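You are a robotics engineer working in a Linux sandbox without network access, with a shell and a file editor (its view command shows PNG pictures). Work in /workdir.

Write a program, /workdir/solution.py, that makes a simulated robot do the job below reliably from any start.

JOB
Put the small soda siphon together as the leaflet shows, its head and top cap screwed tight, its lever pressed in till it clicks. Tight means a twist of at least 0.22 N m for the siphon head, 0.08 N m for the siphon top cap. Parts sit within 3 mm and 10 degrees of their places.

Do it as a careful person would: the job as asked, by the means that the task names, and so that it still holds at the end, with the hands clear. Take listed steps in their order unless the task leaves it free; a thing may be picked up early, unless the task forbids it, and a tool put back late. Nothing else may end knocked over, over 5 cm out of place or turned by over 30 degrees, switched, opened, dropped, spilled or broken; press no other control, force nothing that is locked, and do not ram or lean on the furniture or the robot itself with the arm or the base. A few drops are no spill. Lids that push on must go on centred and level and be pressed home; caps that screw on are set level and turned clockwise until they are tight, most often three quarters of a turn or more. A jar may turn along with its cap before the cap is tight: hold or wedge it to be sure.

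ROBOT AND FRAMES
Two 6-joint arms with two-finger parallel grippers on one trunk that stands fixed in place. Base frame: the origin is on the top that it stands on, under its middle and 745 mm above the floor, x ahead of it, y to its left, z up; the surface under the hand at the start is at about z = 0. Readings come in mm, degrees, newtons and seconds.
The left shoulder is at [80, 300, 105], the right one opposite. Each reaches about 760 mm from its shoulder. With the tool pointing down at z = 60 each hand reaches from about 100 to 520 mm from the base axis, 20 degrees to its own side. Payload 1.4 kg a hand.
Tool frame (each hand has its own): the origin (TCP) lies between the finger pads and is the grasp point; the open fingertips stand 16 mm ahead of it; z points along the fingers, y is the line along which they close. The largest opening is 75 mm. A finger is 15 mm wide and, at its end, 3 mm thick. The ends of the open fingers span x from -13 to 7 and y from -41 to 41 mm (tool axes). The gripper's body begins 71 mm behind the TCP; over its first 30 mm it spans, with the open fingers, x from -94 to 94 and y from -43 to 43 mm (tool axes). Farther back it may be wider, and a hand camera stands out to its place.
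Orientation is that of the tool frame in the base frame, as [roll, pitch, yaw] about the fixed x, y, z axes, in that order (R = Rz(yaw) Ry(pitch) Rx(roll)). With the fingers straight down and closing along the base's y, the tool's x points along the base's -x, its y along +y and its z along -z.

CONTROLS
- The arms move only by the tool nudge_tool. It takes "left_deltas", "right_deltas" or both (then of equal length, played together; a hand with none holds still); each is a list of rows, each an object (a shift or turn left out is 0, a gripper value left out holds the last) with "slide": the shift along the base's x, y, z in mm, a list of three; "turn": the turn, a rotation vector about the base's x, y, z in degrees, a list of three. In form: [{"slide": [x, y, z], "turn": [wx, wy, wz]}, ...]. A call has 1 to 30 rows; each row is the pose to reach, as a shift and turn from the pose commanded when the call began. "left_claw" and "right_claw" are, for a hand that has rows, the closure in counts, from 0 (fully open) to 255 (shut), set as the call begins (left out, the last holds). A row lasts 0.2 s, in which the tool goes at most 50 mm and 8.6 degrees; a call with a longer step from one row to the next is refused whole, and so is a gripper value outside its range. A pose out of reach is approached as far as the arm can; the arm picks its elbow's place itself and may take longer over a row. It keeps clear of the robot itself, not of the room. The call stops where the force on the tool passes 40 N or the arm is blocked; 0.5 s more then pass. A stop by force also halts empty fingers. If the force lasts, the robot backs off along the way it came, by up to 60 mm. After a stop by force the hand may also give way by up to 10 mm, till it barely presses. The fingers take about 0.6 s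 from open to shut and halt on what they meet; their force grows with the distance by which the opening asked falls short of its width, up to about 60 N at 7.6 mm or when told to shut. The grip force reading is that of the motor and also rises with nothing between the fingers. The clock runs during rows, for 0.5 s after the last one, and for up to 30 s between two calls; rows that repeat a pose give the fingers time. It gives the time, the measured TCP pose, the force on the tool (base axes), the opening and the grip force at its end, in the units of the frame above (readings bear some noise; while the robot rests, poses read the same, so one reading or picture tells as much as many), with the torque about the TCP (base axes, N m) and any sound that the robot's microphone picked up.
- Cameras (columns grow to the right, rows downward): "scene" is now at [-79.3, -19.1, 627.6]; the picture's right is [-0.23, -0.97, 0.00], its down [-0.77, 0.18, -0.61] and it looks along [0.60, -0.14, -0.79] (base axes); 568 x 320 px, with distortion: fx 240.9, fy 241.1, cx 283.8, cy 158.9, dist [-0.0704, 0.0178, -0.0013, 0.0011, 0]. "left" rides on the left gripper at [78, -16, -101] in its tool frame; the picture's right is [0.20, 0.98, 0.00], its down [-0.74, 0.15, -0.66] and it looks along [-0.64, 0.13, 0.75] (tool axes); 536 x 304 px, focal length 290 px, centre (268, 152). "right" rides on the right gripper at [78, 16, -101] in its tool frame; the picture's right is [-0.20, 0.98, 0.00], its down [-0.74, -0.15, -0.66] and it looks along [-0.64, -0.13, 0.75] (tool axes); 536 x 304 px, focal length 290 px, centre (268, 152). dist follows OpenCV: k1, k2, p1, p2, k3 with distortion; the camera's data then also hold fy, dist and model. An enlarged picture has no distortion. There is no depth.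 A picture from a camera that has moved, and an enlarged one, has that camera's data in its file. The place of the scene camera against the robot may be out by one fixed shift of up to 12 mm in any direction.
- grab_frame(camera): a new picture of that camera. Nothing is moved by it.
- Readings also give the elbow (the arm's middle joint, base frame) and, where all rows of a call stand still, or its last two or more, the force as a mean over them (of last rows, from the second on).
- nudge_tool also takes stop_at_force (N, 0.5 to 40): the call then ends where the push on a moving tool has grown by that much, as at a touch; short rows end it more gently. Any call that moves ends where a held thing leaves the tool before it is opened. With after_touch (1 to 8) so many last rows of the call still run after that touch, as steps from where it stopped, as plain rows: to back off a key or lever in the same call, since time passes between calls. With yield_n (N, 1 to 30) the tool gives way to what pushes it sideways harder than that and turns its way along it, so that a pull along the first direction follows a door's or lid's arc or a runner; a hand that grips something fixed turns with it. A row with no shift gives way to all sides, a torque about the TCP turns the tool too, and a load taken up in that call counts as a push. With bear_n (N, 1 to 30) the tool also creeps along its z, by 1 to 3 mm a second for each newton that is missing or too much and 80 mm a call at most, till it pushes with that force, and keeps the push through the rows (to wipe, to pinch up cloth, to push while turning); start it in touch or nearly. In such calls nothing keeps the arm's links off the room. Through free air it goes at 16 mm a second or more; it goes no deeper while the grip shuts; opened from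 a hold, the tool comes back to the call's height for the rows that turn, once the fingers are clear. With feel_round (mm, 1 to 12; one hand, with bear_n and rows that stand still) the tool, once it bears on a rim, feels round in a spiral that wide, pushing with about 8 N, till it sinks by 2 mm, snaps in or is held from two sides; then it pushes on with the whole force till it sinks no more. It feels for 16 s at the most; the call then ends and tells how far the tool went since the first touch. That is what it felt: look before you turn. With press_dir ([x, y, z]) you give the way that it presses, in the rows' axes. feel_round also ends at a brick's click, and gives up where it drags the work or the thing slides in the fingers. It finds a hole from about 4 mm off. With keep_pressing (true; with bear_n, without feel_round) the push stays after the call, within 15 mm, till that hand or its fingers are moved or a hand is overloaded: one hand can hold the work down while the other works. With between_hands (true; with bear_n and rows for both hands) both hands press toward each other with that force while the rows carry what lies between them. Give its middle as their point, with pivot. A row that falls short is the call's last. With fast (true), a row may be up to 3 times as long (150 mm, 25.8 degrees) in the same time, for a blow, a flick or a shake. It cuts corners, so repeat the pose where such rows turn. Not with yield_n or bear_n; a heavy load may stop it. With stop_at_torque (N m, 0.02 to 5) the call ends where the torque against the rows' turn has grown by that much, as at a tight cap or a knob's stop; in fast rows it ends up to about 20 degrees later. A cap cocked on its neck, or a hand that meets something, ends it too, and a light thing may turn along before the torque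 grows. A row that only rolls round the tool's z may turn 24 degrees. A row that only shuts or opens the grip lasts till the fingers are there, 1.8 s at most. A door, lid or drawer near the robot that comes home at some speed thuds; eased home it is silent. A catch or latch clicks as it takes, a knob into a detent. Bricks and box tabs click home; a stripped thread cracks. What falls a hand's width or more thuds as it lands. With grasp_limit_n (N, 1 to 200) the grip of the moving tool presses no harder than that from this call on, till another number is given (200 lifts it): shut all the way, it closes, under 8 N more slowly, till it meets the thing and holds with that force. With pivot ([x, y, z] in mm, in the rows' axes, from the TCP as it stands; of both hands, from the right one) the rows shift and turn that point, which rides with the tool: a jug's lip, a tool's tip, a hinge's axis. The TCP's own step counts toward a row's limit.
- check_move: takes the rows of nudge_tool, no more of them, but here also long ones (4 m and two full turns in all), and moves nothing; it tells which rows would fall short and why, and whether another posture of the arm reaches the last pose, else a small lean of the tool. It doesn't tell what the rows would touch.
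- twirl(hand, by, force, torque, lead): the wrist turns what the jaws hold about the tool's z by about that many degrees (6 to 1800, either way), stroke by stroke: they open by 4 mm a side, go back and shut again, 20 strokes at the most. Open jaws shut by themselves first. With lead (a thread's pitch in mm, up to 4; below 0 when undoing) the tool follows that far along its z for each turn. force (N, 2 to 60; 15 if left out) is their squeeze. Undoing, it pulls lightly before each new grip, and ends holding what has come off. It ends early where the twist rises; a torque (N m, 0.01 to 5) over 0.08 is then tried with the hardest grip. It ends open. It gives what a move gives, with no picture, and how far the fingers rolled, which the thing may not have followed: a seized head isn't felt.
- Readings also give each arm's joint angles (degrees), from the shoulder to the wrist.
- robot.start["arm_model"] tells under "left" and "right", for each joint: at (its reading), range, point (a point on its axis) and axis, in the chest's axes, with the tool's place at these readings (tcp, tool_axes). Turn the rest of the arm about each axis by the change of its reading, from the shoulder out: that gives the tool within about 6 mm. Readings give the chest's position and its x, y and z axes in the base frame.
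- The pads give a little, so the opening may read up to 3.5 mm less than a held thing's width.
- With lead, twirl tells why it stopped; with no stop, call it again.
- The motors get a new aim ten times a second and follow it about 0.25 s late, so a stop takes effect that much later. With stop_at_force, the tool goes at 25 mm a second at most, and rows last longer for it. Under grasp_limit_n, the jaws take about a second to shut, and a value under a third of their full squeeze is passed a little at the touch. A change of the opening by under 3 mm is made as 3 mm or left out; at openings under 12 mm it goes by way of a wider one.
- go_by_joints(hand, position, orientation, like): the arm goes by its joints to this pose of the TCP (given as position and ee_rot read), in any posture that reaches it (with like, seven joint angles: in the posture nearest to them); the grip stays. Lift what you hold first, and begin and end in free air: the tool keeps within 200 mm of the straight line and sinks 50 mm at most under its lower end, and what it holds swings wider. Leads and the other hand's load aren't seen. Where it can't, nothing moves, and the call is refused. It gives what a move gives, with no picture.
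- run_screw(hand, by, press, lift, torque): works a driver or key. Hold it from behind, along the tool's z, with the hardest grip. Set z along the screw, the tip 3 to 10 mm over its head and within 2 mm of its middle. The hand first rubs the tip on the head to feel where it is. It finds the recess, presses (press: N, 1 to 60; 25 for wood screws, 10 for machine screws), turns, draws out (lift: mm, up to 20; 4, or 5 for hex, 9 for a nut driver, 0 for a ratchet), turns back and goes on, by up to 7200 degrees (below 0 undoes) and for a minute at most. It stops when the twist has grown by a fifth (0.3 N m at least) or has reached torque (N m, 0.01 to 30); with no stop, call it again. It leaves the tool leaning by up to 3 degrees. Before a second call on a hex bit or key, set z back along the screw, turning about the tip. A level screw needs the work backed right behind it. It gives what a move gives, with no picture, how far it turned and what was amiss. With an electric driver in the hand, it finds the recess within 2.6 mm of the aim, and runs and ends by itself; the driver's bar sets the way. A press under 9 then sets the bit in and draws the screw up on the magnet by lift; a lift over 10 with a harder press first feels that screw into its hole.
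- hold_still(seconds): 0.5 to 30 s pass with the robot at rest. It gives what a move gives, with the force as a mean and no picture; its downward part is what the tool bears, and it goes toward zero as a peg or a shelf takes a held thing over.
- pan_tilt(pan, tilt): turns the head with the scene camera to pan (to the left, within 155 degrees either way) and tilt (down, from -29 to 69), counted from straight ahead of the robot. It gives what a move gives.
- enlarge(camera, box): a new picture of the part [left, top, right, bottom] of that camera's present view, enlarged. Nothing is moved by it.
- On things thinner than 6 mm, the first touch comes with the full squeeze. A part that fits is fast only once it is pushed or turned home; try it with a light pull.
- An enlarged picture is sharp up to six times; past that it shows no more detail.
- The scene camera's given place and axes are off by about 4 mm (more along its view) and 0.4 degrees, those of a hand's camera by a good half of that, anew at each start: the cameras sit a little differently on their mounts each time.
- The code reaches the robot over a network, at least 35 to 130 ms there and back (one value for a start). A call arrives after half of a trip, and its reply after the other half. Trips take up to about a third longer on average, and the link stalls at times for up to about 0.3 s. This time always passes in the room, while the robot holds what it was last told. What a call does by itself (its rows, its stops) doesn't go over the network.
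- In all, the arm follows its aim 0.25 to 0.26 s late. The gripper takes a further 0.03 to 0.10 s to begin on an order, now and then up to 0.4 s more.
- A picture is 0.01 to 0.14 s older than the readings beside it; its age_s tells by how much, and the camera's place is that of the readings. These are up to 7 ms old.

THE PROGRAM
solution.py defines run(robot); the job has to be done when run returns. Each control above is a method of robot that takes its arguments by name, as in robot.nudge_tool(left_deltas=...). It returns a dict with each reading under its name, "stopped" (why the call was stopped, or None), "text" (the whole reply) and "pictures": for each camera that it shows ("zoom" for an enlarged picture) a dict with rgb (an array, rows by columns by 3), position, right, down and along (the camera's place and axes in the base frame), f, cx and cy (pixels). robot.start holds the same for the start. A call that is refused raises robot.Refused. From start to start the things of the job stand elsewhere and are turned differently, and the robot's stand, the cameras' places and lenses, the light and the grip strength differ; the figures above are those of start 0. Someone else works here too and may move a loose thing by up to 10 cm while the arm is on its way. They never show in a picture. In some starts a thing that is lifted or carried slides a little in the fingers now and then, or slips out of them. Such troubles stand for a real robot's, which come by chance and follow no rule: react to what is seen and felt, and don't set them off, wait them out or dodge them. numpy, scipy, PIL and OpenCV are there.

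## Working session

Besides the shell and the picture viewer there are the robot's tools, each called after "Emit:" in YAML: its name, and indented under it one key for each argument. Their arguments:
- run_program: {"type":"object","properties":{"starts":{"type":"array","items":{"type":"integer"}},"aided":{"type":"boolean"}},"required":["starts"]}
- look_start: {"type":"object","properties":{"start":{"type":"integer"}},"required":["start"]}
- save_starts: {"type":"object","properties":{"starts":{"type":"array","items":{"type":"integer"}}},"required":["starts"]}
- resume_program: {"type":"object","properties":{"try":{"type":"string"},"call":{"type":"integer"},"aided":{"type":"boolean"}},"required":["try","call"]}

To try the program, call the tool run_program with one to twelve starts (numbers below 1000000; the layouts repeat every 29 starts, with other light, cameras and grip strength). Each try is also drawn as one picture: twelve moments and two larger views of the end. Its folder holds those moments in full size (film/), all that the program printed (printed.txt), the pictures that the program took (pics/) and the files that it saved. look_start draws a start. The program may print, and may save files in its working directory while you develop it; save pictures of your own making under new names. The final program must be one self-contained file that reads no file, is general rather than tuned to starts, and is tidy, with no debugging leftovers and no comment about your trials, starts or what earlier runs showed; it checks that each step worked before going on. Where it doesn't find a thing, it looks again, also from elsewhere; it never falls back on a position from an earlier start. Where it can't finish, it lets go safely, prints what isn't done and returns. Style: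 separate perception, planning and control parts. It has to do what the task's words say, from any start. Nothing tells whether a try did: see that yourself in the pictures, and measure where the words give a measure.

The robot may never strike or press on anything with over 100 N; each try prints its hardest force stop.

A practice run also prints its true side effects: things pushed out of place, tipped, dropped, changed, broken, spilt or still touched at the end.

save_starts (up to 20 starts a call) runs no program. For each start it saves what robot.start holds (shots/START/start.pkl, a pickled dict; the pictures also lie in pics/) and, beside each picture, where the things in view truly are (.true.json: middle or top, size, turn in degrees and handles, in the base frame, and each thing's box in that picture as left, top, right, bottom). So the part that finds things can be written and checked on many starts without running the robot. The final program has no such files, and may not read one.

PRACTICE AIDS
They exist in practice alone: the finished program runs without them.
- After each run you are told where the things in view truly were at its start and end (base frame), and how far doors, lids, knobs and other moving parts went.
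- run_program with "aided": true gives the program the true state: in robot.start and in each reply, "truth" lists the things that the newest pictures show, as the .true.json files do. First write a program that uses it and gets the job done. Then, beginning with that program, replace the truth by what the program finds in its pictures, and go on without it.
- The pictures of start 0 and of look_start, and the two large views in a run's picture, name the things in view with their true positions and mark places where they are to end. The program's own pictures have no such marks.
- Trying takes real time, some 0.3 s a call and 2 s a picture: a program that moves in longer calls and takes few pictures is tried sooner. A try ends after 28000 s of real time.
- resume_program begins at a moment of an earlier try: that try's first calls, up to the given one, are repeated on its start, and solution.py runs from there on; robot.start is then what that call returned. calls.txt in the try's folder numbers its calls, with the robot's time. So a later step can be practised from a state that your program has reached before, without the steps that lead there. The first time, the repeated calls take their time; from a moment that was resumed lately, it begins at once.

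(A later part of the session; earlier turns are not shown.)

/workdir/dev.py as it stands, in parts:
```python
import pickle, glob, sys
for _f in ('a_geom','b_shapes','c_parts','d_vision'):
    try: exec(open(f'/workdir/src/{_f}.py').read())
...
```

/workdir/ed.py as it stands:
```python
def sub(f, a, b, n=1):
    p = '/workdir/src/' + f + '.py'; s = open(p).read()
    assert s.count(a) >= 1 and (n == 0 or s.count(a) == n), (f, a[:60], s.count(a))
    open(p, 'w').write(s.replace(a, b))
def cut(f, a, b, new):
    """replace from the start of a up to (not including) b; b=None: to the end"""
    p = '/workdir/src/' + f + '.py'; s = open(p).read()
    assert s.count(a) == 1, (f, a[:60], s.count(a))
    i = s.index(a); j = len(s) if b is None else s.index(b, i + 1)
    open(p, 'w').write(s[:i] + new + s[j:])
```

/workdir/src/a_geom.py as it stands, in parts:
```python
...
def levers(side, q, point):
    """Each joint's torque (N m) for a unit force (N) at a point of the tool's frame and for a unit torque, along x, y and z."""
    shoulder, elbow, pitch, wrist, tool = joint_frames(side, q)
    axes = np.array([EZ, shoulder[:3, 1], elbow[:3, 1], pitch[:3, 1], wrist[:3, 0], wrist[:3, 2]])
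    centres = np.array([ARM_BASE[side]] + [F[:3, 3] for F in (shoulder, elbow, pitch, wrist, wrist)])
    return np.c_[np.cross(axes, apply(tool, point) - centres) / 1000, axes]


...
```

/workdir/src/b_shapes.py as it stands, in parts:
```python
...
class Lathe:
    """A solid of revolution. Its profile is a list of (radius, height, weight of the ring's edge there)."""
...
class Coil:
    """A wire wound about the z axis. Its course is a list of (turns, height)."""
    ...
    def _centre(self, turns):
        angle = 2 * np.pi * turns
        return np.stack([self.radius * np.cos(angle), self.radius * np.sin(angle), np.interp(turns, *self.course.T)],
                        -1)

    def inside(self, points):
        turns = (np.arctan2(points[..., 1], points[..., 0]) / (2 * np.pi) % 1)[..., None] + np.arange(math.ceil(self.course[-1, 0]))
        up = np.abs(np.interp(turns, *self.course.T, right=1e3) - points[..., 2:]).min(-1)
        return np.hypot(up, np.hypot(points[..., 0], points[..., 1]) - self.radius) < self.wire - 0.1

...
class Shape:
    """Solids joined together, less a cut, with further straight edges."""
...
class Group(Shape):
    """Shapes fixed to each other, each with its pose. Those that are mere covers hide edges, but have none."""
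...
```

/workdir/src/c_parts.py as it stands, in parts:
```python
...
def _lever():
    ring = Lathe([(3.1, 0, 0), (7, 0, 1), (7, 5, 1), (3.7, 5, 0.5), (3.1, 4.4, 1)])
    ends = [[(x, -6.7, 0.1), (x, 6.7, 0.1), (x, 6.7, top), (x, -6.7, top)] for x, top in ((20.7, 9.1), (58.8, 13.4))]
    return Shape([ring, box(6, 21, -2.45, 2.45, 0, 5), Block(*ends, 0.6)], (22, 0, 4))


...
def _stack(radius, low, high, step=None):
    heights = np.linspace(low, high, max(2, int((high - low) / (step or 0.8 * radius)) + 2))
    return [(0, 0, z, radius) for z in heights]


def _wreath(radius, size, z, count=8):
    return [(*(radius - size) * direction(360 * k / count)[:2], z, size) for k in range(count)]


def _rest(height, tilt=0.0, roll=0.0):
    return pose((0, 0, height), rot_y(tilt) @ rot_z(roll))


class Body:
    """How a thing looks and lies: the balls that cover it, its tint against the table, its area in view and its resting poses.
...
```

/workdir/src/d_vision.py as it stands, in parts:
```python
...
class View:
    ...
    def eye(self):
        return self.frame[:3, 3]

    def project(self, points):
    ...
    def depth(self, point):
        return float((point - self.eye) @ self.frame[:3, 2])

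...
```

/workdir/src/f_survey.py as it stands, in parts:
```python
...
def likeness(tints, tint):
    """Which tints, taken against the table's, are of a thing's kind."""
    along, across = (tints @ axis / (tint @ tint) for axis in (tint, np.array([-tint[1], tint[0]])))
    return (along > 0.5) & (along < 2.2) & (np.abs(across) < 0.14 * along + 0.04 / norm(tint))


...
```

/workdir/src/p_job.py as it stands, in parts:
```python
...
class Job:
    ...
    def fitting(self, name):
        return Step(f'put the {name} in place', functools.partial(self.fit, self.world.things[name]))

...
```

```bash
cd /workdir && cat src/c_parts.py src/d_vision.py
```

```text
# =====================================================================================
# The parts. Each has its origin at its foot and z upward, as it sits in the siphon
# =====================================================================================

def _spout(*body):
    """The parts of the head that are not round: the spout and, opposite it, the slot for the lever."""
    course = [(14, 0, 25.5), (41.25, 0, 28.6), (46.25, 0, 26.7), (55.05, 0, 12.1)]
    spout = [rod(a, b, 4.65, end) for a, b, end in zip(course, course[1:], (0, 0, 1))]
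    lines = [[(-12.6, -3.1, 46), (-12.6, 3.1, 46)]]
    for y in (-3.1, 3.1):
        lines += [[(-12.6, y, 46), (-12.6, y, 59)], [(-12.6, y, 59), (-8, y, 59)]]
    return Shape(list(body) + spout, (0, 0, 35), box(-20, -4, -3.1, 3.1, 46, 70) if body else None, lines)


def _lever():
    ring = Lathe([(3.1, 0, 0), (7, 0, 1), (7, 5, 1), (3.7, 5, 0.5), (3.1, 4.4, 1)])
    ends = [[(x, -6.7, 0.1), (x, 6.7, 0.1), (x, 6.7, top), (x, -6.7, top)] for x, top in ((20.7, 9.1), (58.8, 13.4))]
    return Shape([ring, box(6, 21, -2.45, 2.45, 0, 5), Block(*ends, 0.6)], (22, 0, 4))


_HUB = Lathe([(0, 25, 0), (15.3, 25, 0), (15.3, 1.2, 1), (16.3, 0, 0.6), (20, 0, 1), (20, 30, 1), (13, 33, 0.7),
              (13, 59, 1), (8.7, 59, 0.8), (8, 58, 0.4), (8, 34, 0), (0, 34, 0)])
SHAPES = {
    'bottle': Shape([Lathe([(0, 0, 0), (31, 0, 0.3), (33, 3, 0), (33, 121, 0), (28.8, 137, 0), (14.1, 156.6, 0), (14.1, 172, 0),
                            (14.9, 172, 1), (14.9, 183.5, 0.7), (14.3, 185, 0.5), (9.3, 185, 0.4), (9, 160, 0), (0, 160, 0)])],
                    (0, 0, 178)),
    'seal': Shape([Lathe([(4.5, 0, 0), (8.5, 0, 1), (8.5, 6, 0), (14, 6, 1), (14, 11, 1), (5.6, 11, 0.7), (4.5, 10, 1)])], (0, 0, 8)),
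    'tube': Shape([Lathe([(0, 0, 0), (2.8, 0, 1), (4, 4, 0), (4, 165, 0), (10.8, 165, 1), (10.8, 168, 1), (6, 168, 0.5), (6, 175, 0.5),
                          (5, 176, 0.5), (0, 176, 0)])], (0, 0, 168)),
    'head': _spout(_HUB),
    'hub': Shape([_HUB], (0, 0, 35)),
    'spout': Group([(_spout(), np.eye(4))], [(_spout(_HUB), np.eye(4))], (0, 0, 35)),
    'plunger': Shape([Lathe([(0, 0, 0), (6.8, 0, 1), (6.8, 3, 0), (7, 3, 1), (7, 12.2, 1), (2.55, 12.2, 0.5), (2.55, 37.1, 0.5),
                             (1.7, 38, 0.5), (0, 38, 0)])], (0, 0, 15)),
    'lever': _lever(),
    'spring': Shape([Coil(5.3, 0.75, [(0, 0.75), (0.75, 1.05), (5.2, 13.95), (5.95, 14.25)])], (0, 0, 7.5)),
    'spring hull': Shape([Lathe([(0, 0, 0), (6, 0, 0), (6, 15, 0), (0, 15, 0)])], (0, 0, 7.5)),
    'cap': Shape([Lathe([(0, 0, 0), (17, 0, 1), (17, 23.2, 1), (12, 25.7, 0), (6, 27.4, 0), (0, 28, 0)])], (0, 0, 14)),
    'stand': Shape([Lathe([(0, 0, 0), (40, 0, 1), (40, 10, 0.5), (38, 12, 0.5), (21, 12, 0.5), (21, 50, 1), (5, 50, 0.5)])], (0, 0, 25)),
}


def finger_shape(opening, edges=False):
    """Both fingers in the tool's frame: as a cover for what lies behind them, or with the edges that their camera sees."""
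    solids, lines = [], []
    for s in (-1, 1):
        def at(x, out, z):
            return x, s * (opening / 2 + out), z

        def section(back, z, inner, outer):
            return [at(back, inner, z), at(6.3, inner, z), at(6.3, outer, z), at(back, outer, z)]
        if edges:
            outer = [at(5.85, 2.75, 14.3), at(5.85, 7.5, -12.2), at(5.9, 25.1, -54.3), at(5.9, 25.1, -62.2)]
            lines += list(zip(outer, outer[1:]))
            if opening > 40:
                lines += [(at(5.85, -0.4, 14.3), at(-7.7, 0, 14.3)), (at(-7.7, 0, 14.3), at(-42, 1.65, -25.7))]
        else:
            middle = section(-31, -12, 0.5, 8.2)
            solids += [Block(section(-7.7, 15, -0.4, 3.2), middle, 0), Block(middle, section(-75, -62, 2.5, 29), 0)]
    return Shape(solids or [box(0, 1, 0, 1, -200, -199, 0)], (0, 0, -5), lines=lines)


def _stack(radius, low, high, step=None):
    heights = np.linspace(low, high, max(2, int((high - low) / (step or 0.8 * radius)) + 2))
    return [(0, 0, z, radius) for z in heights]


def _wreath(radius, size, z, count=8):
    return [(*(radius - size) * direction(360 * k / count)[:2], z, size) for k in range(count)]


def _rest(height, tilt=0.0, roll=0.0):
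    return pose((0, 0, height), rot_y(tilt) @ rot_z(roll))


class Body:
    """How a thing looks and lies: the balls that cover it, its tint against the table, its area in view and its resting poses.
    The first of these are the usual ones; from the awkward last ones it cannot be picked up for fitting."""

    def __init__(self, name, balls, tint, area, rests, centre, usual=1, awkward=0):
        self.name, self.shape, self.balls = name, SHAPES[name], np.array(balls, float)
        self.tint, self.area, self.rests, self.centre = np.array(tint), area, rests, np.array(centre, float)
        self.usual, self.unusual = rests[:usual], rests[usual:]
        self.handy = self.unusual if name == 'tube' else rests[:len(rests) - awkward]
        self.round, self.vivid = name not in ('head', 'lever'), norm(tint) > 0.3
        self.radius = float(np.max(np.linalg.norm(self.balls[:, :3] - self.centre, axis=1) + self.balls[:, 3]))


BODIES = {body.name: body for body in [
    Body('bottle', _stack(34, 30, 118, 15) + _wreath(34, 12, 11) + [(0, 0, 140, 22)] + _stack(15.5, 160, 172) + _wreath(15.5, 6, 180, 6),
         tint=(-1.0, 0.14), area=8000, rests=[_rest(0)], centre=(0, 0, 80)),
    Body('stand', _wreath(40, 7, 6, 16) + _wreath(28, 9, 6) + _wreath(21, 10, 22, 6) + _wreath(21, 10, 42, 6),
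         tint=(0.42, 0.07), area=4500, rests=[_rest(0)], centre=(0, 0, 18)),
    Body('tube', _stack(4.5, 4.5, 160, 8) + [(0, 0, 167, 11)],
         tint=(-0.17, 0), area=1500, rests=[_rest(12), _rest(3.8, 87.6)], centre=(0, 0, 100)),
    Body('head', _wreath(20.5, 9, 8) + _wreath(20.5, 9, 23) + _stack(13.5, 36, 47) + _wreath(13.5, 5, 55, 6)
         + [(26, 0, 26.5, 5), (35, 0, 27.5, 5), (44, 0, 28, 5), (49, 0, 22, 5), (53.5, 0, 14.5, 5.5)],
         tint=(-0.25, 0), area=2000, centre=(3, 0, 25), usual=4, awkward=1,
         rests=[_rest(26.5, 103.6, 69), _rest(26.5, 103.6, -69), _rest(20, 89.5, 73), _rest(20, 89.5, -73), _rest(0), _rest(59, 180)]),
    Body('cap', _wreath(17.3, 8, 7.5) + _wreath(17.3, 8, 18) + [(0, 0, 17, 11)],
         tint=(0.8, -0.44), area=1200, rests=[_rest(0), _rest(17, 90), _rest(28, 180)], centre=(0, 0, 14), awkward=1),
    Body('lever', _wreath(7.2, 3, 2.5, 5) + [(11, 0, 2.5, 3.5), (17, 0, 2.5, 3.5)] + [(x, 0, 6.5, 7.5) for x in (26, 35, 44, 54)],
         tint=(0.8, -0.44), area=750, centre=(31, 0, 6), awkward=3,
         rests=[_rest(0), _rest(6.9, 90, 90), _rest(6.9, 90, -90), _rest(6.7, 173.6, 180)]),
    Body('seal', _wreath(14, 4, 7.5) + [(0, 0, 5.5, 5.5)],
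         tint=(0.77, -0.21), area=550, rests=[_rest(0), _rest(14, 90), _rest(11, 180)], centre=(0, 0, 7), awkward=2),
    Body('plunger', [(0, 0, 6.5, 7.5)] + _stack(3, 15, 35, 5),
         tint=(0.97, 0.3), area=300, rests=[_rest(0), _rest(7, 90), _rest(9, 100)], centre=(0, 0, 13)),
    Body('spring', _wreath(7, 2.5, 2.5, 6) + _wreath(7, 2.5, 7.5, 6) + _wreath(7, 2.5, 12.5, 6),
         tint=(-0.2, 0), area=170, rests=[_rest(0), _rest(6, 90)], centre=(0, 0, 7.5)),
]}


class Part:
    """How a part is handled. Its grip point meets the tool's point depth. Heights are those of its foot on the standing
    bottle: its seat in the end, the narrow gates that it passes on the way down, where it is released, and its berth after that.
    The fingers may point so steeply against its axis, and close along a line with so much of its x, y and z."""

    def __init__(self, name, width, grip, depth, squeeze, leans=(), seat=0.0, gates=(), release=0.0, **more):
        self.name, self.body = name, BODIES[name]
        self.width, self.grip, self.depth = width, np.array(grip, float), np.array(depth, float)
        self.squeeze, self.leans, self.seat, self.gates, self.release = squeeze, leans, seat, gates, release
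        self.opening = more.get('opening', min(75.0, width + 22.0))
        self.standoff, self.lift = more.get('standoff', 50.0), more.get('lift', 25.0)
        self.steepest, self.slant = more.get('steepest', 110), more.get('slant', (1, 1, 0.05))
        self.weight, self.pitch, self.firm = (more.get(key, 0.0) for key in ('weight', 'pitch', 'firm'))
        self.berth = release if self.pitch else seat


PARTS = {part.name: part for part in [
    Part('bottle', 66, (0, 0, 106), (-1, 0, 5), 50, (60, 68, 76), weight=3.8, standoff=70, lift=20),
    Part('seal', 28, (0, 0, 9.2), (2, 0, 12.5), 15, (26, 32, 38), seat=179, gates=(185,), release=181.5),
    Part('tube', 21.6, (0, 0, 166.5), (0, 0, 9), 30, (70, 76, 64), seat=25, gates=(190,), release=35, lift=60),
    Part('head', 26, (0, 0, 49), (-1, 0, 8), 58, (40, 50, 60), seat=172.5, gates=(201, 190), release=181, weight=0.7, pitch=3, firm=0.25, opening=44),
    Part('plunger', 5.1, (0, 0, 33.5), (1, 0, 10.5), 20, (36, 41, 47), seat=205, gates=(231.5,), release=209),
    Part('lever', 13.2, (30, 0, 8), (1, 0, 12), 45, (36, 41, 47), seat=218, gates=(243, 231.5), release=222, slant=(0.05, 1, 0.05)),
    Part('spring', 12, (0, 0, 12), (1.5, 0, 11.5), 12, (36, 41, 47), seat=223, gates=(243,), release=227),
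    Part('cap', 34, (0, 0, 21), (-1, 0, 7), 20, (38, 44, 52), seat=224, gates=(243, 231.5), release=228.5, pitch=1.5, firm=0.19, opening=50),
]}
SPARE_GRIPS = [
    Part('bottle', 29.8, (0, 0, 175), (-1, 0, 6), 50, (45, 30, 60, 15), weight=3.8, lift=20),
    Part('seal', 28, (0, 0, 6), (2, 0, 12.5), 15, opening=40, steepest=180),
    *[Part('tube', 8, (0, 0, z), (1, 0, 11), 30, opening=24, steepest=180) for z in (60, 105, 150)],
    Part('head', 40, (0, 0, 9), (-1, 0, 8), 45, opening=58, steepest=180, weight=0.7),
    Part('plunger', 14, (0, 0, 7), (1, 0, 11), 20, opening=26, steepest=180),
    Part('lever', 14, (0, 0, 4), (1, 0, 13), 30, opening=25, slant=(0.3, 1, 0.15)),
    Part('lever', 12.5, (45, 0, 6), (1, 0, 12), 45, opening=26, steepest=180, slant=(0.05, 1, 1)),
    Part('lever', 5, (11, 0, 2.5), (1, 0, 13), 30, opening=20, steepest=180, slant=(0.05, 1, 1)),
    Part('lever', 66, (26, 0, 3), (1, 0, 13), 20, opening=75, steepest=180, slant=(1, 0.05, 0.15)),
    Part('spring', 12, (0, 0, 9), (1.5, 0, 11.5), 12, opening=23, steepest=180),
    Part('cap', 34, (0, 0, 10), (-1, 0, 9), 20, opening=46, steepest=180),
]
COVERED = {'head': ('seal', 'tube'), 'cap': ('plunger', 'spring')}
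WITH_PLAY = {'lever': 'lever', 'spring': 'spring hull'}
ORDER = ('seal', 'tube', 'head', 'plunger', 'lever', 'spring', 'cap')


# =====================================================================================
# Perception: fitting shapes to the edges in pictures
# =====================================================================================

TONES = np.array([[0.3, 0.5, 0.2], [1.1, -1.1, 0.0], [0.65, 0.65, -1.3]], np.float32).T
TINTS = np.array([[1, 0, -1], [-0.5, 1, -0.5]], np.float32).T
CIRCLE = np.array([direction(angle) for angle in range(0, 360, 30)])


class View:
    """A picture with its camera. The camera's frame has x to the right, y down and z along the view."""

    def __init__(self, picture, frame=None):
        self.rgb = np.ascontiguousarray(picture['rgb'])
        self.frame = self.given_frame(picture) if frame is None else frame
        self.f = np.array([picture['f'], picture.get('fy', picture['f'])], float)
        self.centre = np.array([picture['cx'], picture['cy']], float) - 0.5
        self.dist = np.array(picture['dist'], float) if picture.get('dist') is not None else None
        self.size = np.array(self.rgb.shape[1::-1])
        self.covers = []
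        self._tone = {}

    @staticmethod
    def given_frame(picture):
        u, _, vt = np.linalg.svd(np.array([picture['right'], picture['down'], picture['along']], float).T)
        return pose(picture['position'], u @ vt)

    @property
    def eye(self):
        return self.frame[:3, 3]

    def project(self, points):
        p = (np.asarray(points, float) - self.eye) @ self.frame[:3, :3]
        xy = p[..., :2] / np.maximum(p[..., 2:], 1.0)
        if self.dist is not None:
            k1, k2, p1, p2, k3 = self.dist
            x, y = xy[..., 0], xy[..., 1]
            r2 = np.minimum(x * x + y * y, 4.0)
            scale = 1 + r2 * (k1 + r2 * (k2 + r2 * k3))
            xy = np.stack([x * scale + 2 * p1 * x * y + p2 * (r2 + 2 * x * x),
                           y * scale + p1 * (r2 + 2 * y * y) + 2 * p2 * x * y], -1)
        return xy * self.f + self.centre

    def ray(self, pixel):
        xy = (np.asarray(pixel, float) - self.centre) / self.f
        if self.dist is not None:
            xy = cv2.undistortPoints(xy.reshape(1, 1, 2), np.eye(3), self.dist).ravel()
        return unit(self.frame[:3, :3] @ np.append(xy, 1.0))

    def on_level(self, pixel, height):
        d = self.ray(pixel)
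        return self.eye + d * (height - self.eye[2]) / min(d[2], -1e-3)

    def depth(self, point):
        return float((point - self.eye) @ self.frame[:3, 2])

    def scale(self, point):
        """Pixels to the millimetre."""
        return self.f[0] / max(self.depth(point), 20.0)

    def holds(self, pixels, border=3):
        return np.all((pixels >= border) & (pixels <= self.size - 1 - border), -1)

    def smooth(self, blur):
        if blur not in self._tone:
            self._tone[blur] = cv2.GaussianBlur(self.rgb.astype(np.float32), (0, 0), blur) + 25.0
        return self._tone[blur]

    def tone(self, blur):
        """Brightness and two colour differences, all relative, so that the exposure matters little."""
        return np.log(self.smooth(blur)) @ TONES

    def tints(self, blur):
        """How warm and how green each pixel is."""
        return np.log(self.smooth(blur) - 15) @ TINTS

    def sample(self, picture, points):
        """A picture's values, in this view, at some points."""
        pixels = self.project(points).astype(np.float32)
        values = cv2.remap(picture, pixels if pixels.ndim == 3 else pixels[None], None, cv2.INTER_LINEAR)
        return values if pixels.ndim == 3 else values[0]

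    def shadow(self, balls, grow):
        """The pixels that some balls cover, grown by so many millimetres."""
        mask = np.zeros(self.size[::-1], np.uint8)
        for ball in balls:
            if self.depth(ball[:3]) > ball[3] and angle_between(ball[:3] - self.eye, self.frame[:3, 2]) < 62:
                rim = self.project(ball[:3] + (ball[3] + grow) * CIRCLE @ align(EZ, ball[:3] - self.eye).T)
                cv2.fillConvexPoly(mask, np.round(rim).astype(np.int32), 1)
        return mask > 0


class Edges:
    """The edges of a shape that one view should show."""

    def __init__(self, view, shape, T, spacing=5.0, covers=()):
        step = max(spacing / view.scale(apply(T, shape.middle)), 0.25)
        points, tangents, weights = shape.edges(apply(inv(T), view.eye), step)
        world = apply(T, points)
        keep = view.holds(view.project(world)) & ((world - view.eye) @ view.frame[:3, 2] > 5)
        for cover, where in list(covers) + view.covers:
            back = inv(where)
            if keep.any():
                keep[keep] = ~cover.hides(apply(back, world[keep]), apply(back, view.eye))
        self.view, self.points, self.tangents, self.weights = view, points[keep], tangents[keep], weights[keep]

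    def __len__(self):
        return len(self.points)

    def pixels(self, T):
        """Where the edge points lie in the picture, and the normals there."""
        at = self.view.project(apply(T, self.points))
        along = self.view.project(apply(T, self.points + 0.05 * self.tangents)) - at
        along /= np.maximum(np.linalg.norm(along, axis=1)[:, None], 1e-9)
        return at, np.c_[-along[:, 1], along[:, 0]]

    def search(self, T, reach):
        """Along each normal: the offset of the likeliest edge in the picture, and how clear that edge is."""
        at, normals = self.pixels(T)
        steps = np.arange(-math.ceil(reach) - 1.0, math.ceil(reach) + 1.01, 0.5)
        picture = self.view.smooth(0.8 if reach < 5 else 1.2)
        profile = 0
        for slide in (-2.0, 0.0, 2.0):
            grid = (at + slide * np.c_[normals[:, 1], -normals[:, 0]])[:, None] + steps[None, :, None] * normals[:, None]
            profile = profile + cv2.remap(picture, grid.astype(np.float32), None, cv2.INTER_LINEAR,
                                          borderMode=cv2.BORDER_REPLICATE) / 3
        slope = np.linalg.norm(((profile[:, 2:] - profile[:, :-2]) / profile.mean(1, keepdims=True)) @ TONES, axis=2)
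        peak = (slope[:, 1:-1] >= slope[:, :-2]) & (slope[:, 1:-1] > slope[:, 2:])
        clear = slope[:, 1:-1] ** 2 / (slope[:, 1:-1] ** 2 + 0.035 ** 2)
        best = np.argmax(peak * np.sqrt(slope[:, 1:-1]) * clear * np.exp(-(steps[2:-2] / reach) ** 2), 1)
        i = np.arange(len(at))
        a, b, c = slope[i, best], slope[i, best + 1], slope[i, best + 2]
        offset = steps[2:-2][best] + 0.25 * np.clip((a - c) / np.minimum(a - 2 * b + c, -1e-9), -1, 1)
        return at + offset[:, None] * normals, normals, clear[i, best] * peak[i, best]


class Fit:
    """A fitted pose, with the share of its edges that were found and its covariance (shift, turn)."""

    def __init__(self, T, score=0.0, count=0, covariance=None):
        self.T, self.score, self.count = T, score, count
        self.covariance = np.eye(6) * 1e4 if covariance is None else covariance

    @property
    def position(self):
        return self.T[:3, 3]

    @property
    def axis(self):
        return self.T[:3, 2]


def stiffness(shift=10.0, lean=5.0, spin=10.0, axis=EZ, rise=None):
    """The weight of a guess at a pose, from its spread across and along an axis."""
    along = np.outer(axis, axis)
    across = np.eye(3) - along
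    K = np.zeros((6, 6))
    K[:3, :3] = across / shift ** 2 + along / (shift if rise is None else rise) ** 2
    K[3:, 3:] = across / lean ** 2 + along / spin ** 2
    return K


def refine(views, shape, start, guess=None, K=None, reaches=(8, 5, 3, 2, 1.5), covers=()):
    """Move a shape till its edges lie on those of the pictures. The guess, with its weight K, steadies it."""
    T = start.copy()
    guess = start if guess is None else guess
    K = stiffness() if K is None else K
    H = K
    for reach in reaches:
        edges = [e for e in (Edges(v, shape, T, covers=covers) for v in views) if len(e) > 3]
        if not edges:
            return Fit(T)
        for _ in range(2):
            marks = [e.search(T, reach) for e in edges]
            for _ in range(3):
                middle = apply(T, shape.middle)
                H = K.copy()
                g = K @ np.r_[apply(guess, shape.middle) - middle, rotvec(guess[:3, :3] @ T[:3, :3].T)]
                for e, (target, normals, clear) in zip(edges, marks):
                    world = apply(T, e.points)
                    at = e.view.project(world)
                    miss = ((target - at) * normals).sum(1)
                    push = np.stack([((e.view.project(world + 0.01 * d) - at) * normals).sum(1) * 100 for d in np.eye(3)], 1)
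                    J = np.c_[push, np.radians(np.cross(world - middle, push))]
                    spread = 0.3 * reach
                    w = e.weights * clear / (1 + (miss / spread) ** 2) ** 2 / (spread + 0.5) ** 2
                    H += (J.T * w) @ J
                    g += J.T @ (w * miss)
                step = np.linalg.solve(H, g)
                T = shifted(turned(T, rot(step[3:]), middle), step[:3])
    score, count = judge(views, shape, T, covers)
    return Fit(T, score, count, np.linalg.inv(H))


def judge(views, shape, T, covers=()):
    """The share of a shape's edges that the pictures show in their places, and the number looked for."""
    found = total = 0.0
    for e in (Edges(v, shape, T, covers=covers) for v in views):
        if len(e):
            target, normals, clear = e.search(T, 3.0)
            miss = ((target - e.pixels(T)[0]) * normals).sum(1)
            found += float((e.weights * clear * np.exp(-(miss / 1.3) ** 2)).sum())
            total += float(e.weights.sum())
    return found / max(total, 8.0), total


def direction_maps(view, shrink):
    """For eight directions: how much like an edge across that direction each pixel of the shrunk picture is."""
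    key = ('directions', shrink)
    if key not in view._tone:
        tone = cv2.resize(view.tone(0.8 if shrink < 2 else 1.2), None, fx=1 / shrink, fy=1 / shrink,
                          interpolation=cv2.INTER_AREA)
        gx, gy = (cv2.Sobel(tone, cv2.CV_32F, *d, scale=1 / 8) for d in ((1, 0), (0, 1)))
        xx, yy, xy = (gx * gx).sum(2), (gy * gy).sum(2), (gx * gy).sum(2)
        maps = []
        for a in np.arange(8) * np.pi / 8:
            across = (xx - yy) * math.cos(2 * a) + 2 * xy * math.sin(2 * a)
            likeness = np.maximum(across / (xx + yy + 0.035 ** 2), 0) ** 1.5
            maps.append(cv2.GaussianBlur(cv2.dilate(likeness.astype(np.float32), np.ones((2, 2), np.uint8)), (0, 0), 0.8))
        view._tone[key] = maps
    return view._tone[key]


def slide_search(view, shape, T, reach, shrink=2, covers=(), keep=2):
    """Slide a shape's edges over the picture by up to reach millimetres; gives the best (score, pose) pairs."""
    edges = Edges(view, shape, T, spacing=3.0 * shrink, covers=covers)
    if len(edges) < 8:
        return []
    middle = apply(T, shape.middle)
    n = min(int(reach * view.scale(middle) / shrink) + 1, 150)
    maps = [cv2.copyMakeBorder(m, n + 1, n + 1, n + 1, n + 1, cv2.BORDER_CONSTANT, value=0.15)
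            for m in direction_maps(view, shrink)]
    at, normals = edges.pixels(T)
    bins = np.round(np.arctan2(normals[:, 1], normals[:, 0]) * 8 / np.pi).astype(int) % 8
    total = np.zeros((2 * n + 1, 2 * n + 1), np.float32)
    for (x, y), b, w in zip(np.round((at + 0.5) / shrink).astype(int), bins, edges.weights):
        total += np.float32(w) * maps[b][y + 1:y + 2 * n + 2, x + 1:x + 2 * n + 2]
    total /= edges.weights.sum()
    found = []
    for _ in range(keep):
        y, x = np.unravel_index(np.argmax(total), total.shape)
        ray = view.ray(view.project(middle) + shrink * np.array([x - n, y - n]))
        found.append((float(total[y, x]), shifted(T, view.eye + ray * norm(middle - view.eye) - middle)))
        total[max(y - 3, 0):y + 4, max(x - 3, 0):x + 4] = 0
    return found


def locate(views, shape, guesses, reach, K, covers=(), tries=4, shrink=2):
    """Find a shape near any of the guessed poses. The first view is searched, and all of them fit it."""
    starts = [(score, T, guess) for guess in guesses
              for score, T in slide_search(views[0], shape, guess, reach, shrink, covers)]
    starts.sort(key=lambda s: -s[0])
    fits = [refine(views, shape, T, guess, K, covers=covers) for _, T, guess in starts[:tries]]
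    return max(fits, key=lambda f: f.score, default=Fit(guesses[0]))


def spin_search(views, shape, T):
    """Turn a shape about its z. Gives the best fit if no other turn comes near it, or else None."""
    def glimpse(view, T):
        shrink = int(np.clip(round(0.8 * view.scale(apply(T, shape.middle))), 2, 5))
        edges = Edges(view, shape, T, spacing=2.0 * shrink)
        if not len(edges):
            return 0.0
        at, normals = edges.pixels(T)
        x, y = (at / shrink).astype(int).T
        bins = np.round(np.arctan2(normals[:, 1], normals[:, 0]) * 8 / np.pi).astype(int) % 8
        return float(edges.weights @ (np.array(direction_maps(view, shrink))[bins, y, x] - 0.25))

    def evidence(fit):
        return fit.count * (fit.score - 0.3)

    poses = [T @ pose(rotation=rot_z(turn)) for turn in range(0, 360, 2)]
    glimpses = np.array([sum(glimpse(view, T) for view in views) for T in poses])
    peaks = np.flatnonzero(glimpses == ndimage.maximum_filter1d(glimpses, 15, mode='wrap'))
    fits = [refine(views, shape, poses[k], K=stiffness(0.15, 0.3, 4)) for k in peaks[np.argsort(-glimpses[peaks])[:4]]]
    best, second = sorted(fits + [Fit(T)], key=evidence, reverse=True)[:2]
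    print('   spin', [(round(heading(f.T[:3, 0]), 1), round(evidence(f)), round(f.score, 2), round(float(f.covariance[5, 5]) ** 0.5, 2)) for f in fits])  # dev
    return best if evidence(best) > 5 + 1.5 * max(evidence(second), 0) else None
```

```bash
cd /workdir && cat > e1.py <<'EOF'
from ed import *
sub('a_geom', '''    """Each joint's torque (N m) for a unit force (N) at a point of the tool's frame and for a unit torque, along x, y and z."""''',
'''    """Each joint's torque (N m) for a unit force (N) at a point of the tool and a unit torque, along x, y and z."""''')
sub('b_shapes', '''        angle = 2 * np.pi * turns
        return np.stack([self.radius * np.cos(angle), self.radius * np.sin(angle), np.interp(turns, *self.course.T)],
                        -1)
''', '''        angle, height = 2 * np.pi * turns, np.interp(turns, *self.course.T)
        return np.stack([self.radius * np.cos(angle), self.radius * np.sin(angle), height], -1)
''')
sub('b_shapes', '''        turns = (np.arctan2(points[..., 1], points[..., 0]) / (2 * np.pi) % 1)[..., None] + np.arange(math.ceil(self.course[-1, 0]))
''', '''        share = np.arctan2(points[..., 1], points[..., 0]) / (2 * np.pi) % 1
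        turns = share[..., None] + np.arange(math.ceil(self.course[-1, 0]))
''')
cut('c_parts', "SHAPES = {", "def finger_shape", '''SHAPES = {
    'bottle': _lathed(178, [(0, 0, 0), (31, 0, 0.3), (33, 3, 0), (33, 121, 0), (28.8, 137, 0), (14.1, 156.6, 0),
                            (14.1, 172, 0), (14.9, 172, 1), (14.9, 183.5, 0.7), (14.3, 185, 0.5), (9.3, 185, 0.4),
                            (9, 160, 0), (0, 160, 0)]),
    'seal': _lathed(8, [(4.5, 0, 0), (8.5, 0, 1), (8.5, 6, 0), (14, 6, 1), (14, 11, 1), (5.6, 11, 0.7), (4.5, 10, 1)]),
    'tube': _lathed(168, [(0, 0, 0), (2.8, 0, 1), (4, 4, 0), (4, 165, 0), (10.8, 165, 1), (10.8, 168, 1),
                          (6, 168, 0.5), (6, 175, 0.5), (5, 176, 0.5), (0, 176, 0)]),
    'head': _spout(_HUB),
    'hub': Shape([_HUB], (0, 0, 35)),
    'spout': Group([(_spout(), np.eye(4))], [(_spout(_HUB), np.eye(4))], (0, 0, 35)),
    'plunger': _lathed(15, [(0, 0, 0), (6.8, 0, 1), (6.8, 3, 0), (7, 3, 1), (7, 12.2, 1), (2.55, 12.2, 0.5),
                            (2.55, 37.1, 0.5), (1.7, 38, 0.5), (0, 38, 0)]),
    'lever': _lever(),
    'spring': Shape([Coil(5.3, 0.75, [(0, 0.75), (0.75, 1.05), (5.2, 13.95), (5.95, 14.25)])], (0, 0, 7.5)),
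    'spring hull': _lathed(7.5, [(0, 0, 0), (6, 0, 0), (6, 15, 0), (0, 15, 0)]),
    'cap': _lathed(14, [(0, 0, 0), (17, 0, 1), (17, 23.2, 1), (12, 25.7, 0), (6, 27.4, 0), (0, 28, 0)]),
    'stand': _lathed(25, [(0, 0, 0), (40, 0, 1), (40, 10, 0.5), (38, 12, 0.5), (21, 12, 0.5), (21, 50, 1),
                          (5, 50, 0.5)]),
}


''')
sub('c_parts', '''def _spout(*body):''', '''def _lathed(middle, profile):
    return Shape([Lathe(profile)], (0, 0, middle))


def _spout(*body):''')
sub('c_parts', '''    """Both fingers in the tool's frame: as a cover for what lies behind them, or with the edges that their camera sees."""''',
'''    """Both fingers in the tool's frame: as a cover for what lies behind, or with the edges that their camera sees."""''')
sub('c_parts', '''    """How a thing looks and lies: the balls that cover it, its tint against the table, its area in view and its resting poses.
    The first of these are the usual ones; from the awkward last ones it cannot be picked up for fitting."""''',
'''    """How a thing looks and lies: the balls that cover it, its tint against the table, its area in view and its
    resting poses. The first of these are the usual ones; from the awkward last ones it cannot be picked for fitting."""''')
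sub('c_parts', '''    Body('bottle', _stack(34, 30, 118, 15) + _wreath(34, 12, 11) + [(0, 0, 140, 22)] + _stack(15.5, 160, 172) + _wreath(15.5, 6, 180, 6),
''', '''    Body('bottle', _stack(34, 30, 118, 15) + _wreath(34, 12, 11) + [(0, 0, 140, 22)] + _stack(15.5, 160, 172)
         + _wreath(15.5, 6, 180, 6),
''')
sub('c_parts', '''         rests=[_rest(26.5, 103.6, 69), _rest(26.5, 103.6, -69), _rest(20, 89.5, 73), _rest(20, 89.5, -73), _rest(0), _rest(59, 180)]),
''', '''         rests=[_rest(26.5, 103.6, 69), _rest(26.5, 103.6, -69), _rest(20, 89.5, 73), _rest(20, 89.5, -73),
                _rest(0), _rest(59, 180)]),
''')
sub('c_parts', '''    Body('lever', _wreath(7.2, 3, 2.5, 5) + [(11, 0, 2.5, 3.5), (17, 0, 2.5, 3.5)] + [(x, 0, 6.5, 7.5) for x in (26, 35, 44, 54)],
''', '''    Body('lever', _wreath(7.2, 3, 2.5, 5) + [(11, 0, 2.5, 3.5), (17, 0, 2.5, 3.5)]
         + [(x, 0, 6.5, 7.5) for x in (26, 35, 44, 54)],
''')
sub('c_parts', '''    """How a part is handled. Its grip point meets the tool's point depth. Heights are those of its foot on the standing
    bottle: its seat in the end, the narrow gates that it passes on the way down, where it is released, and its berth after that.
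    The fingers may point so steeply against its axis, and close along a line with so much of its x, y and z."""''',
'''    """How a part is handled. Its grip point meets the tool's point depth. Heights are those of its foot on the
    standing bottle: its seat in the end, the narrow gates that it passes on the way down, where it is released, and
    its berth after that. The fingers may point so steeply against its axis, and close along a line with so much slant
    toward its x, y and z. A threaded part has a pitch, and is firm at a twist well over the one asked for."""''')
sub('c_parts', '''release=181, weight=0.7, pitch=3, firm=0.25, opening=44),''', '''release=181,
         weight=0.7, pitch=3, firm=0.25, opening=44),''')
sub('c_parts', '''release=222, slant=(0.05, 1, 0.05)),''', '''release=222,
         slant=(0.05, 1, 0.05)),''')
sub('c_parts', '''release=228.5, pitch=1.5, firm=0.19, opening=50),''', '''release=228.5,
         pitch=1.5, firm=0.19, opening=50),''')
sub('d_vision', '''            grid = (at + slide * np.c_[normals[:, 1], -normals[:, 0]])[:, None] + steps[None, :, None] * normals[:, None]
''', '''            beside = at + slide * np.c_[normals[:, 1], -normals[:, 0]]
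            grid = beside[:, None] + steps[None, :, None] * normals[:, None]
''')
sub('d_vision', '''                    push = np.stack([((e.view.project(world + 0.01 * d) - at) * normals).sum(1) * 100 for d in np.eye(3)], 1)
''', '''                    moves = [e.view.project(world + 0.01 * d) - at for d in np.eye(3)]
                    push = np.stack([(move * normals).sum(1) * 100 for move in moves], 1)
''')
sub('d_vision', '''            maps.append(cv2.GaussianBlur(cv2.dilate(likeness.astype(np.float32), np.ones((2, 2), np.uint8)), (0, 0), 0.8))
''', '''            widened = cv2.dilate(likeness.astype(np.float32), np.ones((2, 2), np.uint8))
            maps.append(cv2.GaussianBlur(widened, (0, 0), 0.8))
''')
EOF
python3 e1.py && cat src/e_calib.py src/f_scene.py
```

```text
# =====================================================================================
# Perception: where the hands truly are, learnt from things that stand on the table
# =====================================================================================

class ArmModel:
    """The errors of an arm's readings: six joint offsets, then a shift and a turn each of its base and of its tool."""

    MEAN = np.array([-0.15, 0.9, -0.2, 0, 0, 0, 0, 0, -3, -0.1, -0.8, -0.1, -0.9, 0.2, -2.5, 0, 0.4, 0])
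    SPREAD = np.array([0.4, 0.5, 0.4, 2.5, 2.5, 2.5, 12, 12, 12, 0.4, 0.3, 0.3, 0.7, 0.7, 0.7, 0.25, 0.25, 0.25])

    def __init__(self, side, values=MEAN):
        self.side = side
        self.set(values.copy())

    def set(self, values):
        self.values, self.offsets = values, values[:6]
        self.base = shifted(turned(np.eye(4), rot(values[9:12]), ARM_BASE[self.side]), values[6:9])
        self.tool = pose(values[12:15], rot(values[15:18]))

    def true_pose(self, joints):
        return self.base @ forward(self.side, joints + self.offsets) @ self.tool

    def joints_for(self, T):
        """The joint readings at which the hand truly has this pose, or None."""
        joints = inverse(self.side, inv(self.base) @ T @ inv(self.tool))
        return None if joints is None else joints - self.offsets

    def predict(self, joints, point, axis):
        """Where a point and a direction of the tool's frame truly are, and how these depend on the errors."""
        shoulder, elbow, pitch, wrist, tool = (self.base @ F for F in joint_frames(self.side, joints + self.offsets))
        T = tool @ self.tool
        foot = ARM_BASE[self.side] + self.values[6:9]
        point, axis = apply(T, point), T[:3, :3] @ axis
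        hinges = [(self.base[:3, 2], foot)] + [(F[:3, 1], F[:3, 3]) for F in (shoulder, elbow, pitch)]
        hinges += [(wrist[:3, 0], wrist[:3, 3]), (wrist[:3, 2], wrist[:3, 3])]
        hinges += [(a, foot) for a in np.eye(3)] + [(a, T[:3, 3]) for a in T[:3, :3].T]
        axes, centres = (np.array(c) for c in zip(*hinges))
        turns = np.c_[np.radians(np.cross(axes, point - centres)), np.cross(axes, axis)[:, :2]]
        shifts = np.c_[np.vstack([np.eye(3), tool[:3, :3].T]), np.zeros((6, 2))]
        return np.r_[point, np.degrees(axis[:2])], np.vstack([turns[:6], shifts[:3], turns[6:9], shifts[3:], turns[9:]]).T


class Calibration:
    """Both arms' errors, fitted to all sightings of landmarks: upright things of known height that have not moved."""

    FLOOR = np.diag(np.array([0.35, 0.35, 0.3, 0.2, 0.2]) ** 2)
    TILT = np.array([[1, 0, 0, 0, 0, 0], [0, 1, 0, 0, 0, 0], [0, 0, 1, 0, 0, 0], [0, 0, 0, 0, 1, 0], [0, 0, 0, -1, 0, 0]], float)
    COLUMNS = {'left': slice(0, 18), 'right': slice(18, 36)}

    def __init__(self):
        self.models = {side: ArmModel(side) for side in SIDES}
        self.landmarks, self.sightings = [], []
        self.covariance = None
        for side in SIDES:
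            usual = pose((400, ARM_BASE[side][1], 110), hand_rotation(0, 0))
            mark = self.new_landmark(usual[:2, 3] + (-1.2, 0), 2.0)
            self.sightings.append((side, inverse(side, usual), np.zeros(3), -EZ, usual[2, 3] - 4, mark, np.diag([0.3, 0.3, 0.3, 0, 0])))
        self.solve(3)

    def new_landmark(self, place, spread=25.0):
        self.landmarks.append({'place': np.array(place[:2], float), 'first': np.array(place[:2], float), 'spread': spread})
        return len(self.landmarks) - 1

    def _linearise(self, side, joints, point, axis, height, mark):
        seen, slopes = self.models[side].predict(joints, point, axis)
        J = np.zeros((5, 36 + 2 * len(self.landmarks)))
        J[:, self.COLUMNS[side]] = slopes
        J[:2, 36 + 2 * mark:38 + 2 * mark] = -np.eye(2)
        return seen - np.r_[self.landmarks[mark]['place'], height, 0, 0], J

    def solve(self, rounds=2):
        spread = np.r_[ArmModel.SPREAD, ArmModel.SPREAD, np.repeat([m['spread'] for m in self.landmarks], 2)]
        for _ in range(rounds):
            away = [self.models[side].values - ArmModel.MEAN
                    for side in SIDES] + [m['place'] - m['first'] for m in self.landmarks]
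            H, g = np.diag(spread ** -2), -np.concatenate(away) / spread ** 2
            for n, (*sighting, weight) in enumerate(self.sightings):
                miss, J = self._linearise(*sighting)
                if n < len(self.sightings) - 1 or _ > 0:
                    weight = weight / (1 + miss @ weight @ miss / 16)
                H += J.T @ weight @ J
                g -= J.T @ weight @ miss
            self.covariance = np.linalg.inv(H)
            step = self.covariance @ g
            for side in SIDES:
                self.models[side].set(self.models[side].values + step[self.COLUMNS[side]])
            for mark, move in zip(self.landmarks, step[36:].reshape(-1, 2)):
                mark['place'] += move

    def add(self, side, joints, fit, middle, mark):
        """Learn from a fit of a standing thing. Gives its landmark: the old one, a new one if it moved, None if it is not standing."""
        back = inv(self.models[side].true_pose(joints))
        place = apply(fit.T, middle)
        sighting = side, joints, apply(back, place), back[:3, :3] @ fit.axis, middle[2]
        noise = self.TILT @ fit.covariance @ self.TILT.T * 4 + self.FLOOR
        for fresh in ([] if mark is None else [False]) + [True]:
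            if fresh:
                mark = self.new_landmark(place)
                self.solve(1)
            miss, J = self._linearise(*sighting, mark)
            if miss @ np.linalg.solve(J @ self.covariance @ J.T + noise, miss) < 45:
                self.sightings.append((*sighting, mark, np.linalg.inv(noise)))
                self.solve()
                return mark
        return None

    def doubt(self, side, joints):
        """The standard errors of the TCP's place (mm) and of its lean (degrees)."""
        slopes = self.models[side].predict(joints, np.zeros(3), self.models[side].true_pose(joints)[2, :3])[1]
        columns = self.COLUMNS[side]
        variance = np.diag(slopes @ self.covariance[columns, columns] @ slopes.T)
        return math.sqrt(variance[:3].sum()), math.sqrt(variance[3:].sum())


# =====================================================================================
# Perception: what is known of the table and the things on it
# =====================================================================================

def disc(radius):
    return cv2.getStructuringElement(cv2.MORPH_ELLIPSE, (2 * radius + 1, 2 * radius + 1))


class Ground:
    """A map of the table. What is neither bare top nor beyond an open edge counts as clutter of some height."""

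    CELL, CORNER, SIZE = 5.0, np.array([-300.0, -900.0]), (290, 370)
    CLUTTER_HEIGHT = 300.0

    def __init__(self):
        cells = np.stack(np.meshgrid(*map(np.arange, self.SIZE), indexing='ij'), -1)
        self.points = np.dstack([self.CORNER + self.CELL * cells, np.zeros(self.SIZE)])
        self.ahead = (np.abs(self.points[..., 0] - 270) < 130) & (np.abs(self.points[..., 1]) < 200)
        self.bare = np.zeros(self.SIZE, bool)
        self.inset, self.room, self.walls = None, None, []

    def lookup(self, grid, points):
        cells = np.moveaxis((np.asarray(points)[..., :2] - self.CORNER) / self.CELL, -1, 0)
        return ndimage.map_coordinates(grid, cells.reshape(2, -1), order=1, mode='nearest').reshape(cells.shape[1:])

    def distance(self, p):
        return np.maximum(self.lookup(self.room, p), p[..., 2] - self.CLUTTER_HEIGHT)

    def _signed(self, mask):
        return self.CELL * (ndimage.distance_transform_edt(mask) - ndimage.distance_transform_edt(~mask))

    def learn(self, view):
        """Add the bare top that a wide view shows, and find the table's edges."""
        seen = view.holds(view.project(self.points))
        warmth = view.sample(view.tints(0.8), self.points)[..., 0]
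        warm = seen & (warmth > np.median(warmth[seen & self.ahead]) - 0.12)
        labels, _ = ndimage.label(cv2.morphologyEx(warm.astype(np.uint8), cv2.MORPH_OPEN, disc(3)))
        self.bare |= labels == 1 + np.argmax(np.bincount(labels[self.ahead], minlength=2)[1:])
        closed = cv2.morphologyEx(self.bare.astype(np.uint8), cv2.MORPH_CLOSE, disc(10))
        free = self.bare | (cv2.erode(closed, disc(5)) > 0) | (self.points[..., 0] < 40)
        for base in ARM_BASE.values():
            free |= np.linalg.norm(self.points[..., :2] - base[:2], axis=2) < 120
        self.walls, hull = [], cv2.convexHull(np.argwhere(self.bare).astype(np.int32))
        for plane, shade in self._edges(hull, np.where(seen, view.sample(view.tone(0.8), self.points)[..., 0], np.nan)):
            if shade < -0.22:
                self.walls.append(plane)
            else:
                free |= self.points @ plane[:3] + plane[3] < 25
        free = cv2.morphologyEx(free.astype(np.uint8), cv2.MORPH_CLOSE, disc(5)) > 0
        top = cv2.fillConvexPoly(np.zeros(self.SIZE, np.uint8), hull[..., ::-1].copy(), 1) > 0
        self.room, self.inset = self._signed(free), self._signed(np.pad((top & free)[1:-1, 1:-1], 1))

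    def _edges(self, hull, brightness):
        """The table's long straight edges as planes that face inward, each with the shade beyond it, which shows a wall."""
        hull = cv2.approxPolyDP(hull, 2.5, True)[:, 0]
        corners = np.c_[self.CORNER + self.CELL * hull, np.zeros(len(hull))]
        for a, b in zip(corners, np.roll(corners, 1, 0)):
            inward = unit(cross(EZ, b - a))
            inward *= np.sign(inward @ (corners.mean(0) - a))
            points = a + _spaced(norm(b - a), 10)[:, None] * (b - a)
            points = points[self.lookup(self.bare.astype(float), points + 20 * inward) > 0.5]
            shade = self.lookup(brightness, points - 15 * inward) - self.lookup(brightness, points - 70 * inward)
            if np.isfinite(shade).sum() >= 28:
                yield np.append(inward, -inward @ a), np.nanmedian(shade)


class Thing:
    """A thing as last seen: its pose T on the table, or in_hand in the tool's frame, and how far off that may be.
    It is dim while a find awaits a close look, suspect if it may be gone, and tumbled if it may lie any way up.
    While it is lost, the arms still keep clear of its former pose."""

    def __init__(self, body):
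        self.body, self.name, self.shape, self.part = body, body.name, body.shape, PARTS.get(body.name)
        self.T = self.former = self.in_hand = self.landmark = self.scene_ray = None
        self.doubt, self.decoys = 0.0, []
        self.dim = self.suspect = self.tumbled = self.oriented = False

    @property
    def standing(self):
        return self.T[2, 2] > 0.98

    @property
    def centre(self):
        return apply(self.T, self.body.centre)

    def place(self, T, doubt):
        self.T, self.doubt, self.former, self.scene_ray, self.suspect = T, doubt, None, None, False

    def lose(self):
        if self.dim and self.T is not None:
            self.decoys.append(self.centre)
        else:
            self.former = self.T
        self.T = self.landmark = self.scene_ray = None
        self.shape, self.suspect, self.oriented, self.tumbled = self.body.shape, False, False, True


def settled(body, T):
    """T laid on the table in the nearest of the body's resting poses."""
    if body.round:
        rest = min(body.rests, key=lambda rest: abs(rest[2, 2] - T[2, 2]))
        up = rest[2, :3] if abs(rest[2, 2]) > 0.99 else rot_z(heading(T[2, :3]) - heading(rest[2, :3])) @ rest[2, :3]
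    else:
        rest = max(body.rests, key=lambda rest: rest[2, :3] @ T[2, :3])
        up = rest[2, :3]
    centre = apply(T, body.centre)
    return shifted(turned(T, align(T[:3, :3] @ up, EZ), centre), EZ * (apply(rest, body.centre) - centre)[2])


class World:
    """The table, the things, and the parts that have been fitted, each with its pose on the bottle."""

    def __init__(self):
        self.ground = Ground()
        self.things = {name: Thing(body) for name, body in BODIES.items()}
        self.bottle = self.things['bottle']
        self.fitted = {}

    def loose(self):
        return [thing for thing in self.things.values() if thing.T is not None and thing.name not in self.fitted]

    def obstacles(self, ignore=()):
        """The balls of each thing on the table, lost ones too, with a margin for the doubt about its place."""
        poses = [(thing, thing.former if thing.T is None else thing.T)
                 for thing in self.things.values() if thing.name not in ignore]
        return [(moved_balls(T, self.own_balls(thing)), thing.doubt / 3) for thing, T in poses if T is not None]

    def supposing(self, name, T):
        """A copy to plan in, with one thing elsewhere."""
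        twin = copy.copy(self)
        twin.things = {key: copy.copy(thing) for key, thing in self.things.items()}
        twin.bottle = twin.things['bottle']
        twin.things[name].place(T, 2.0)
        return twin

    def fit(self, thing, T):
        """Take down that a part sits on the siphon at about a pose. The bottle's own x follows the spout."""
        if thing.name == 'head':
            self.bottle.T = pose(self.bottle.T[:3, 3], rot_z(heading(T[:3, 0])))
        thing.T = thing.former = thing.landmark = thing.scene_ray = None
        spin = 180 if thing.name == 'lever' else heading(T[:3, 0]) - heading(self.bottle.T[:3, 0])
        self.fitted[thing.name] = pose((0, 0, max(T[2, 3], thing.part.seat)), rot_z(spin))

    def unfit(self, thing):
        del self.fitted[thing.name]
        thing.lose()

    def members(self):
        return {'bottle': np.eye(4), **self.fitted}

    def siphon_shape(self, without=None):
        """The siphon as it looks now, with only those edges whose places are certain."""
        hidden = [without] + [name for cover, names in COVERED.items() if cover in self.fitted for name in names]
        shown = {name: T for name, T in self.members().items() if name not in hidden}
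        covers = [(SHAPES[hull], shown.pop(name)) for name, hull in WITH_PLAY.items() if name in shown]
        members = [(SHAPES['hub' if name == 'head' and not self.bottle.oriented else name], T)
                   for name, T in shown.items()]
        top = max(T[2, 3] + BODIES[name].balls[:, 2].max() for name, T in shown.items() if name != 'plunger')
        return Group(members, covers, (0, 0, top - 3))

    def own_balls(self, thing):
        """The balls that cover a thing, in its own frame. The bottle has those of its parts, too."""
        if thing is self.bottle:
            return np.vstack([moved_balls(T, BODIES[name].balls) for name, T in self.members().items()])
        return thing.body.balls

    def balls_of(self, thing):
        return moved_balls(thing.T, self.own_balls(thing))
```

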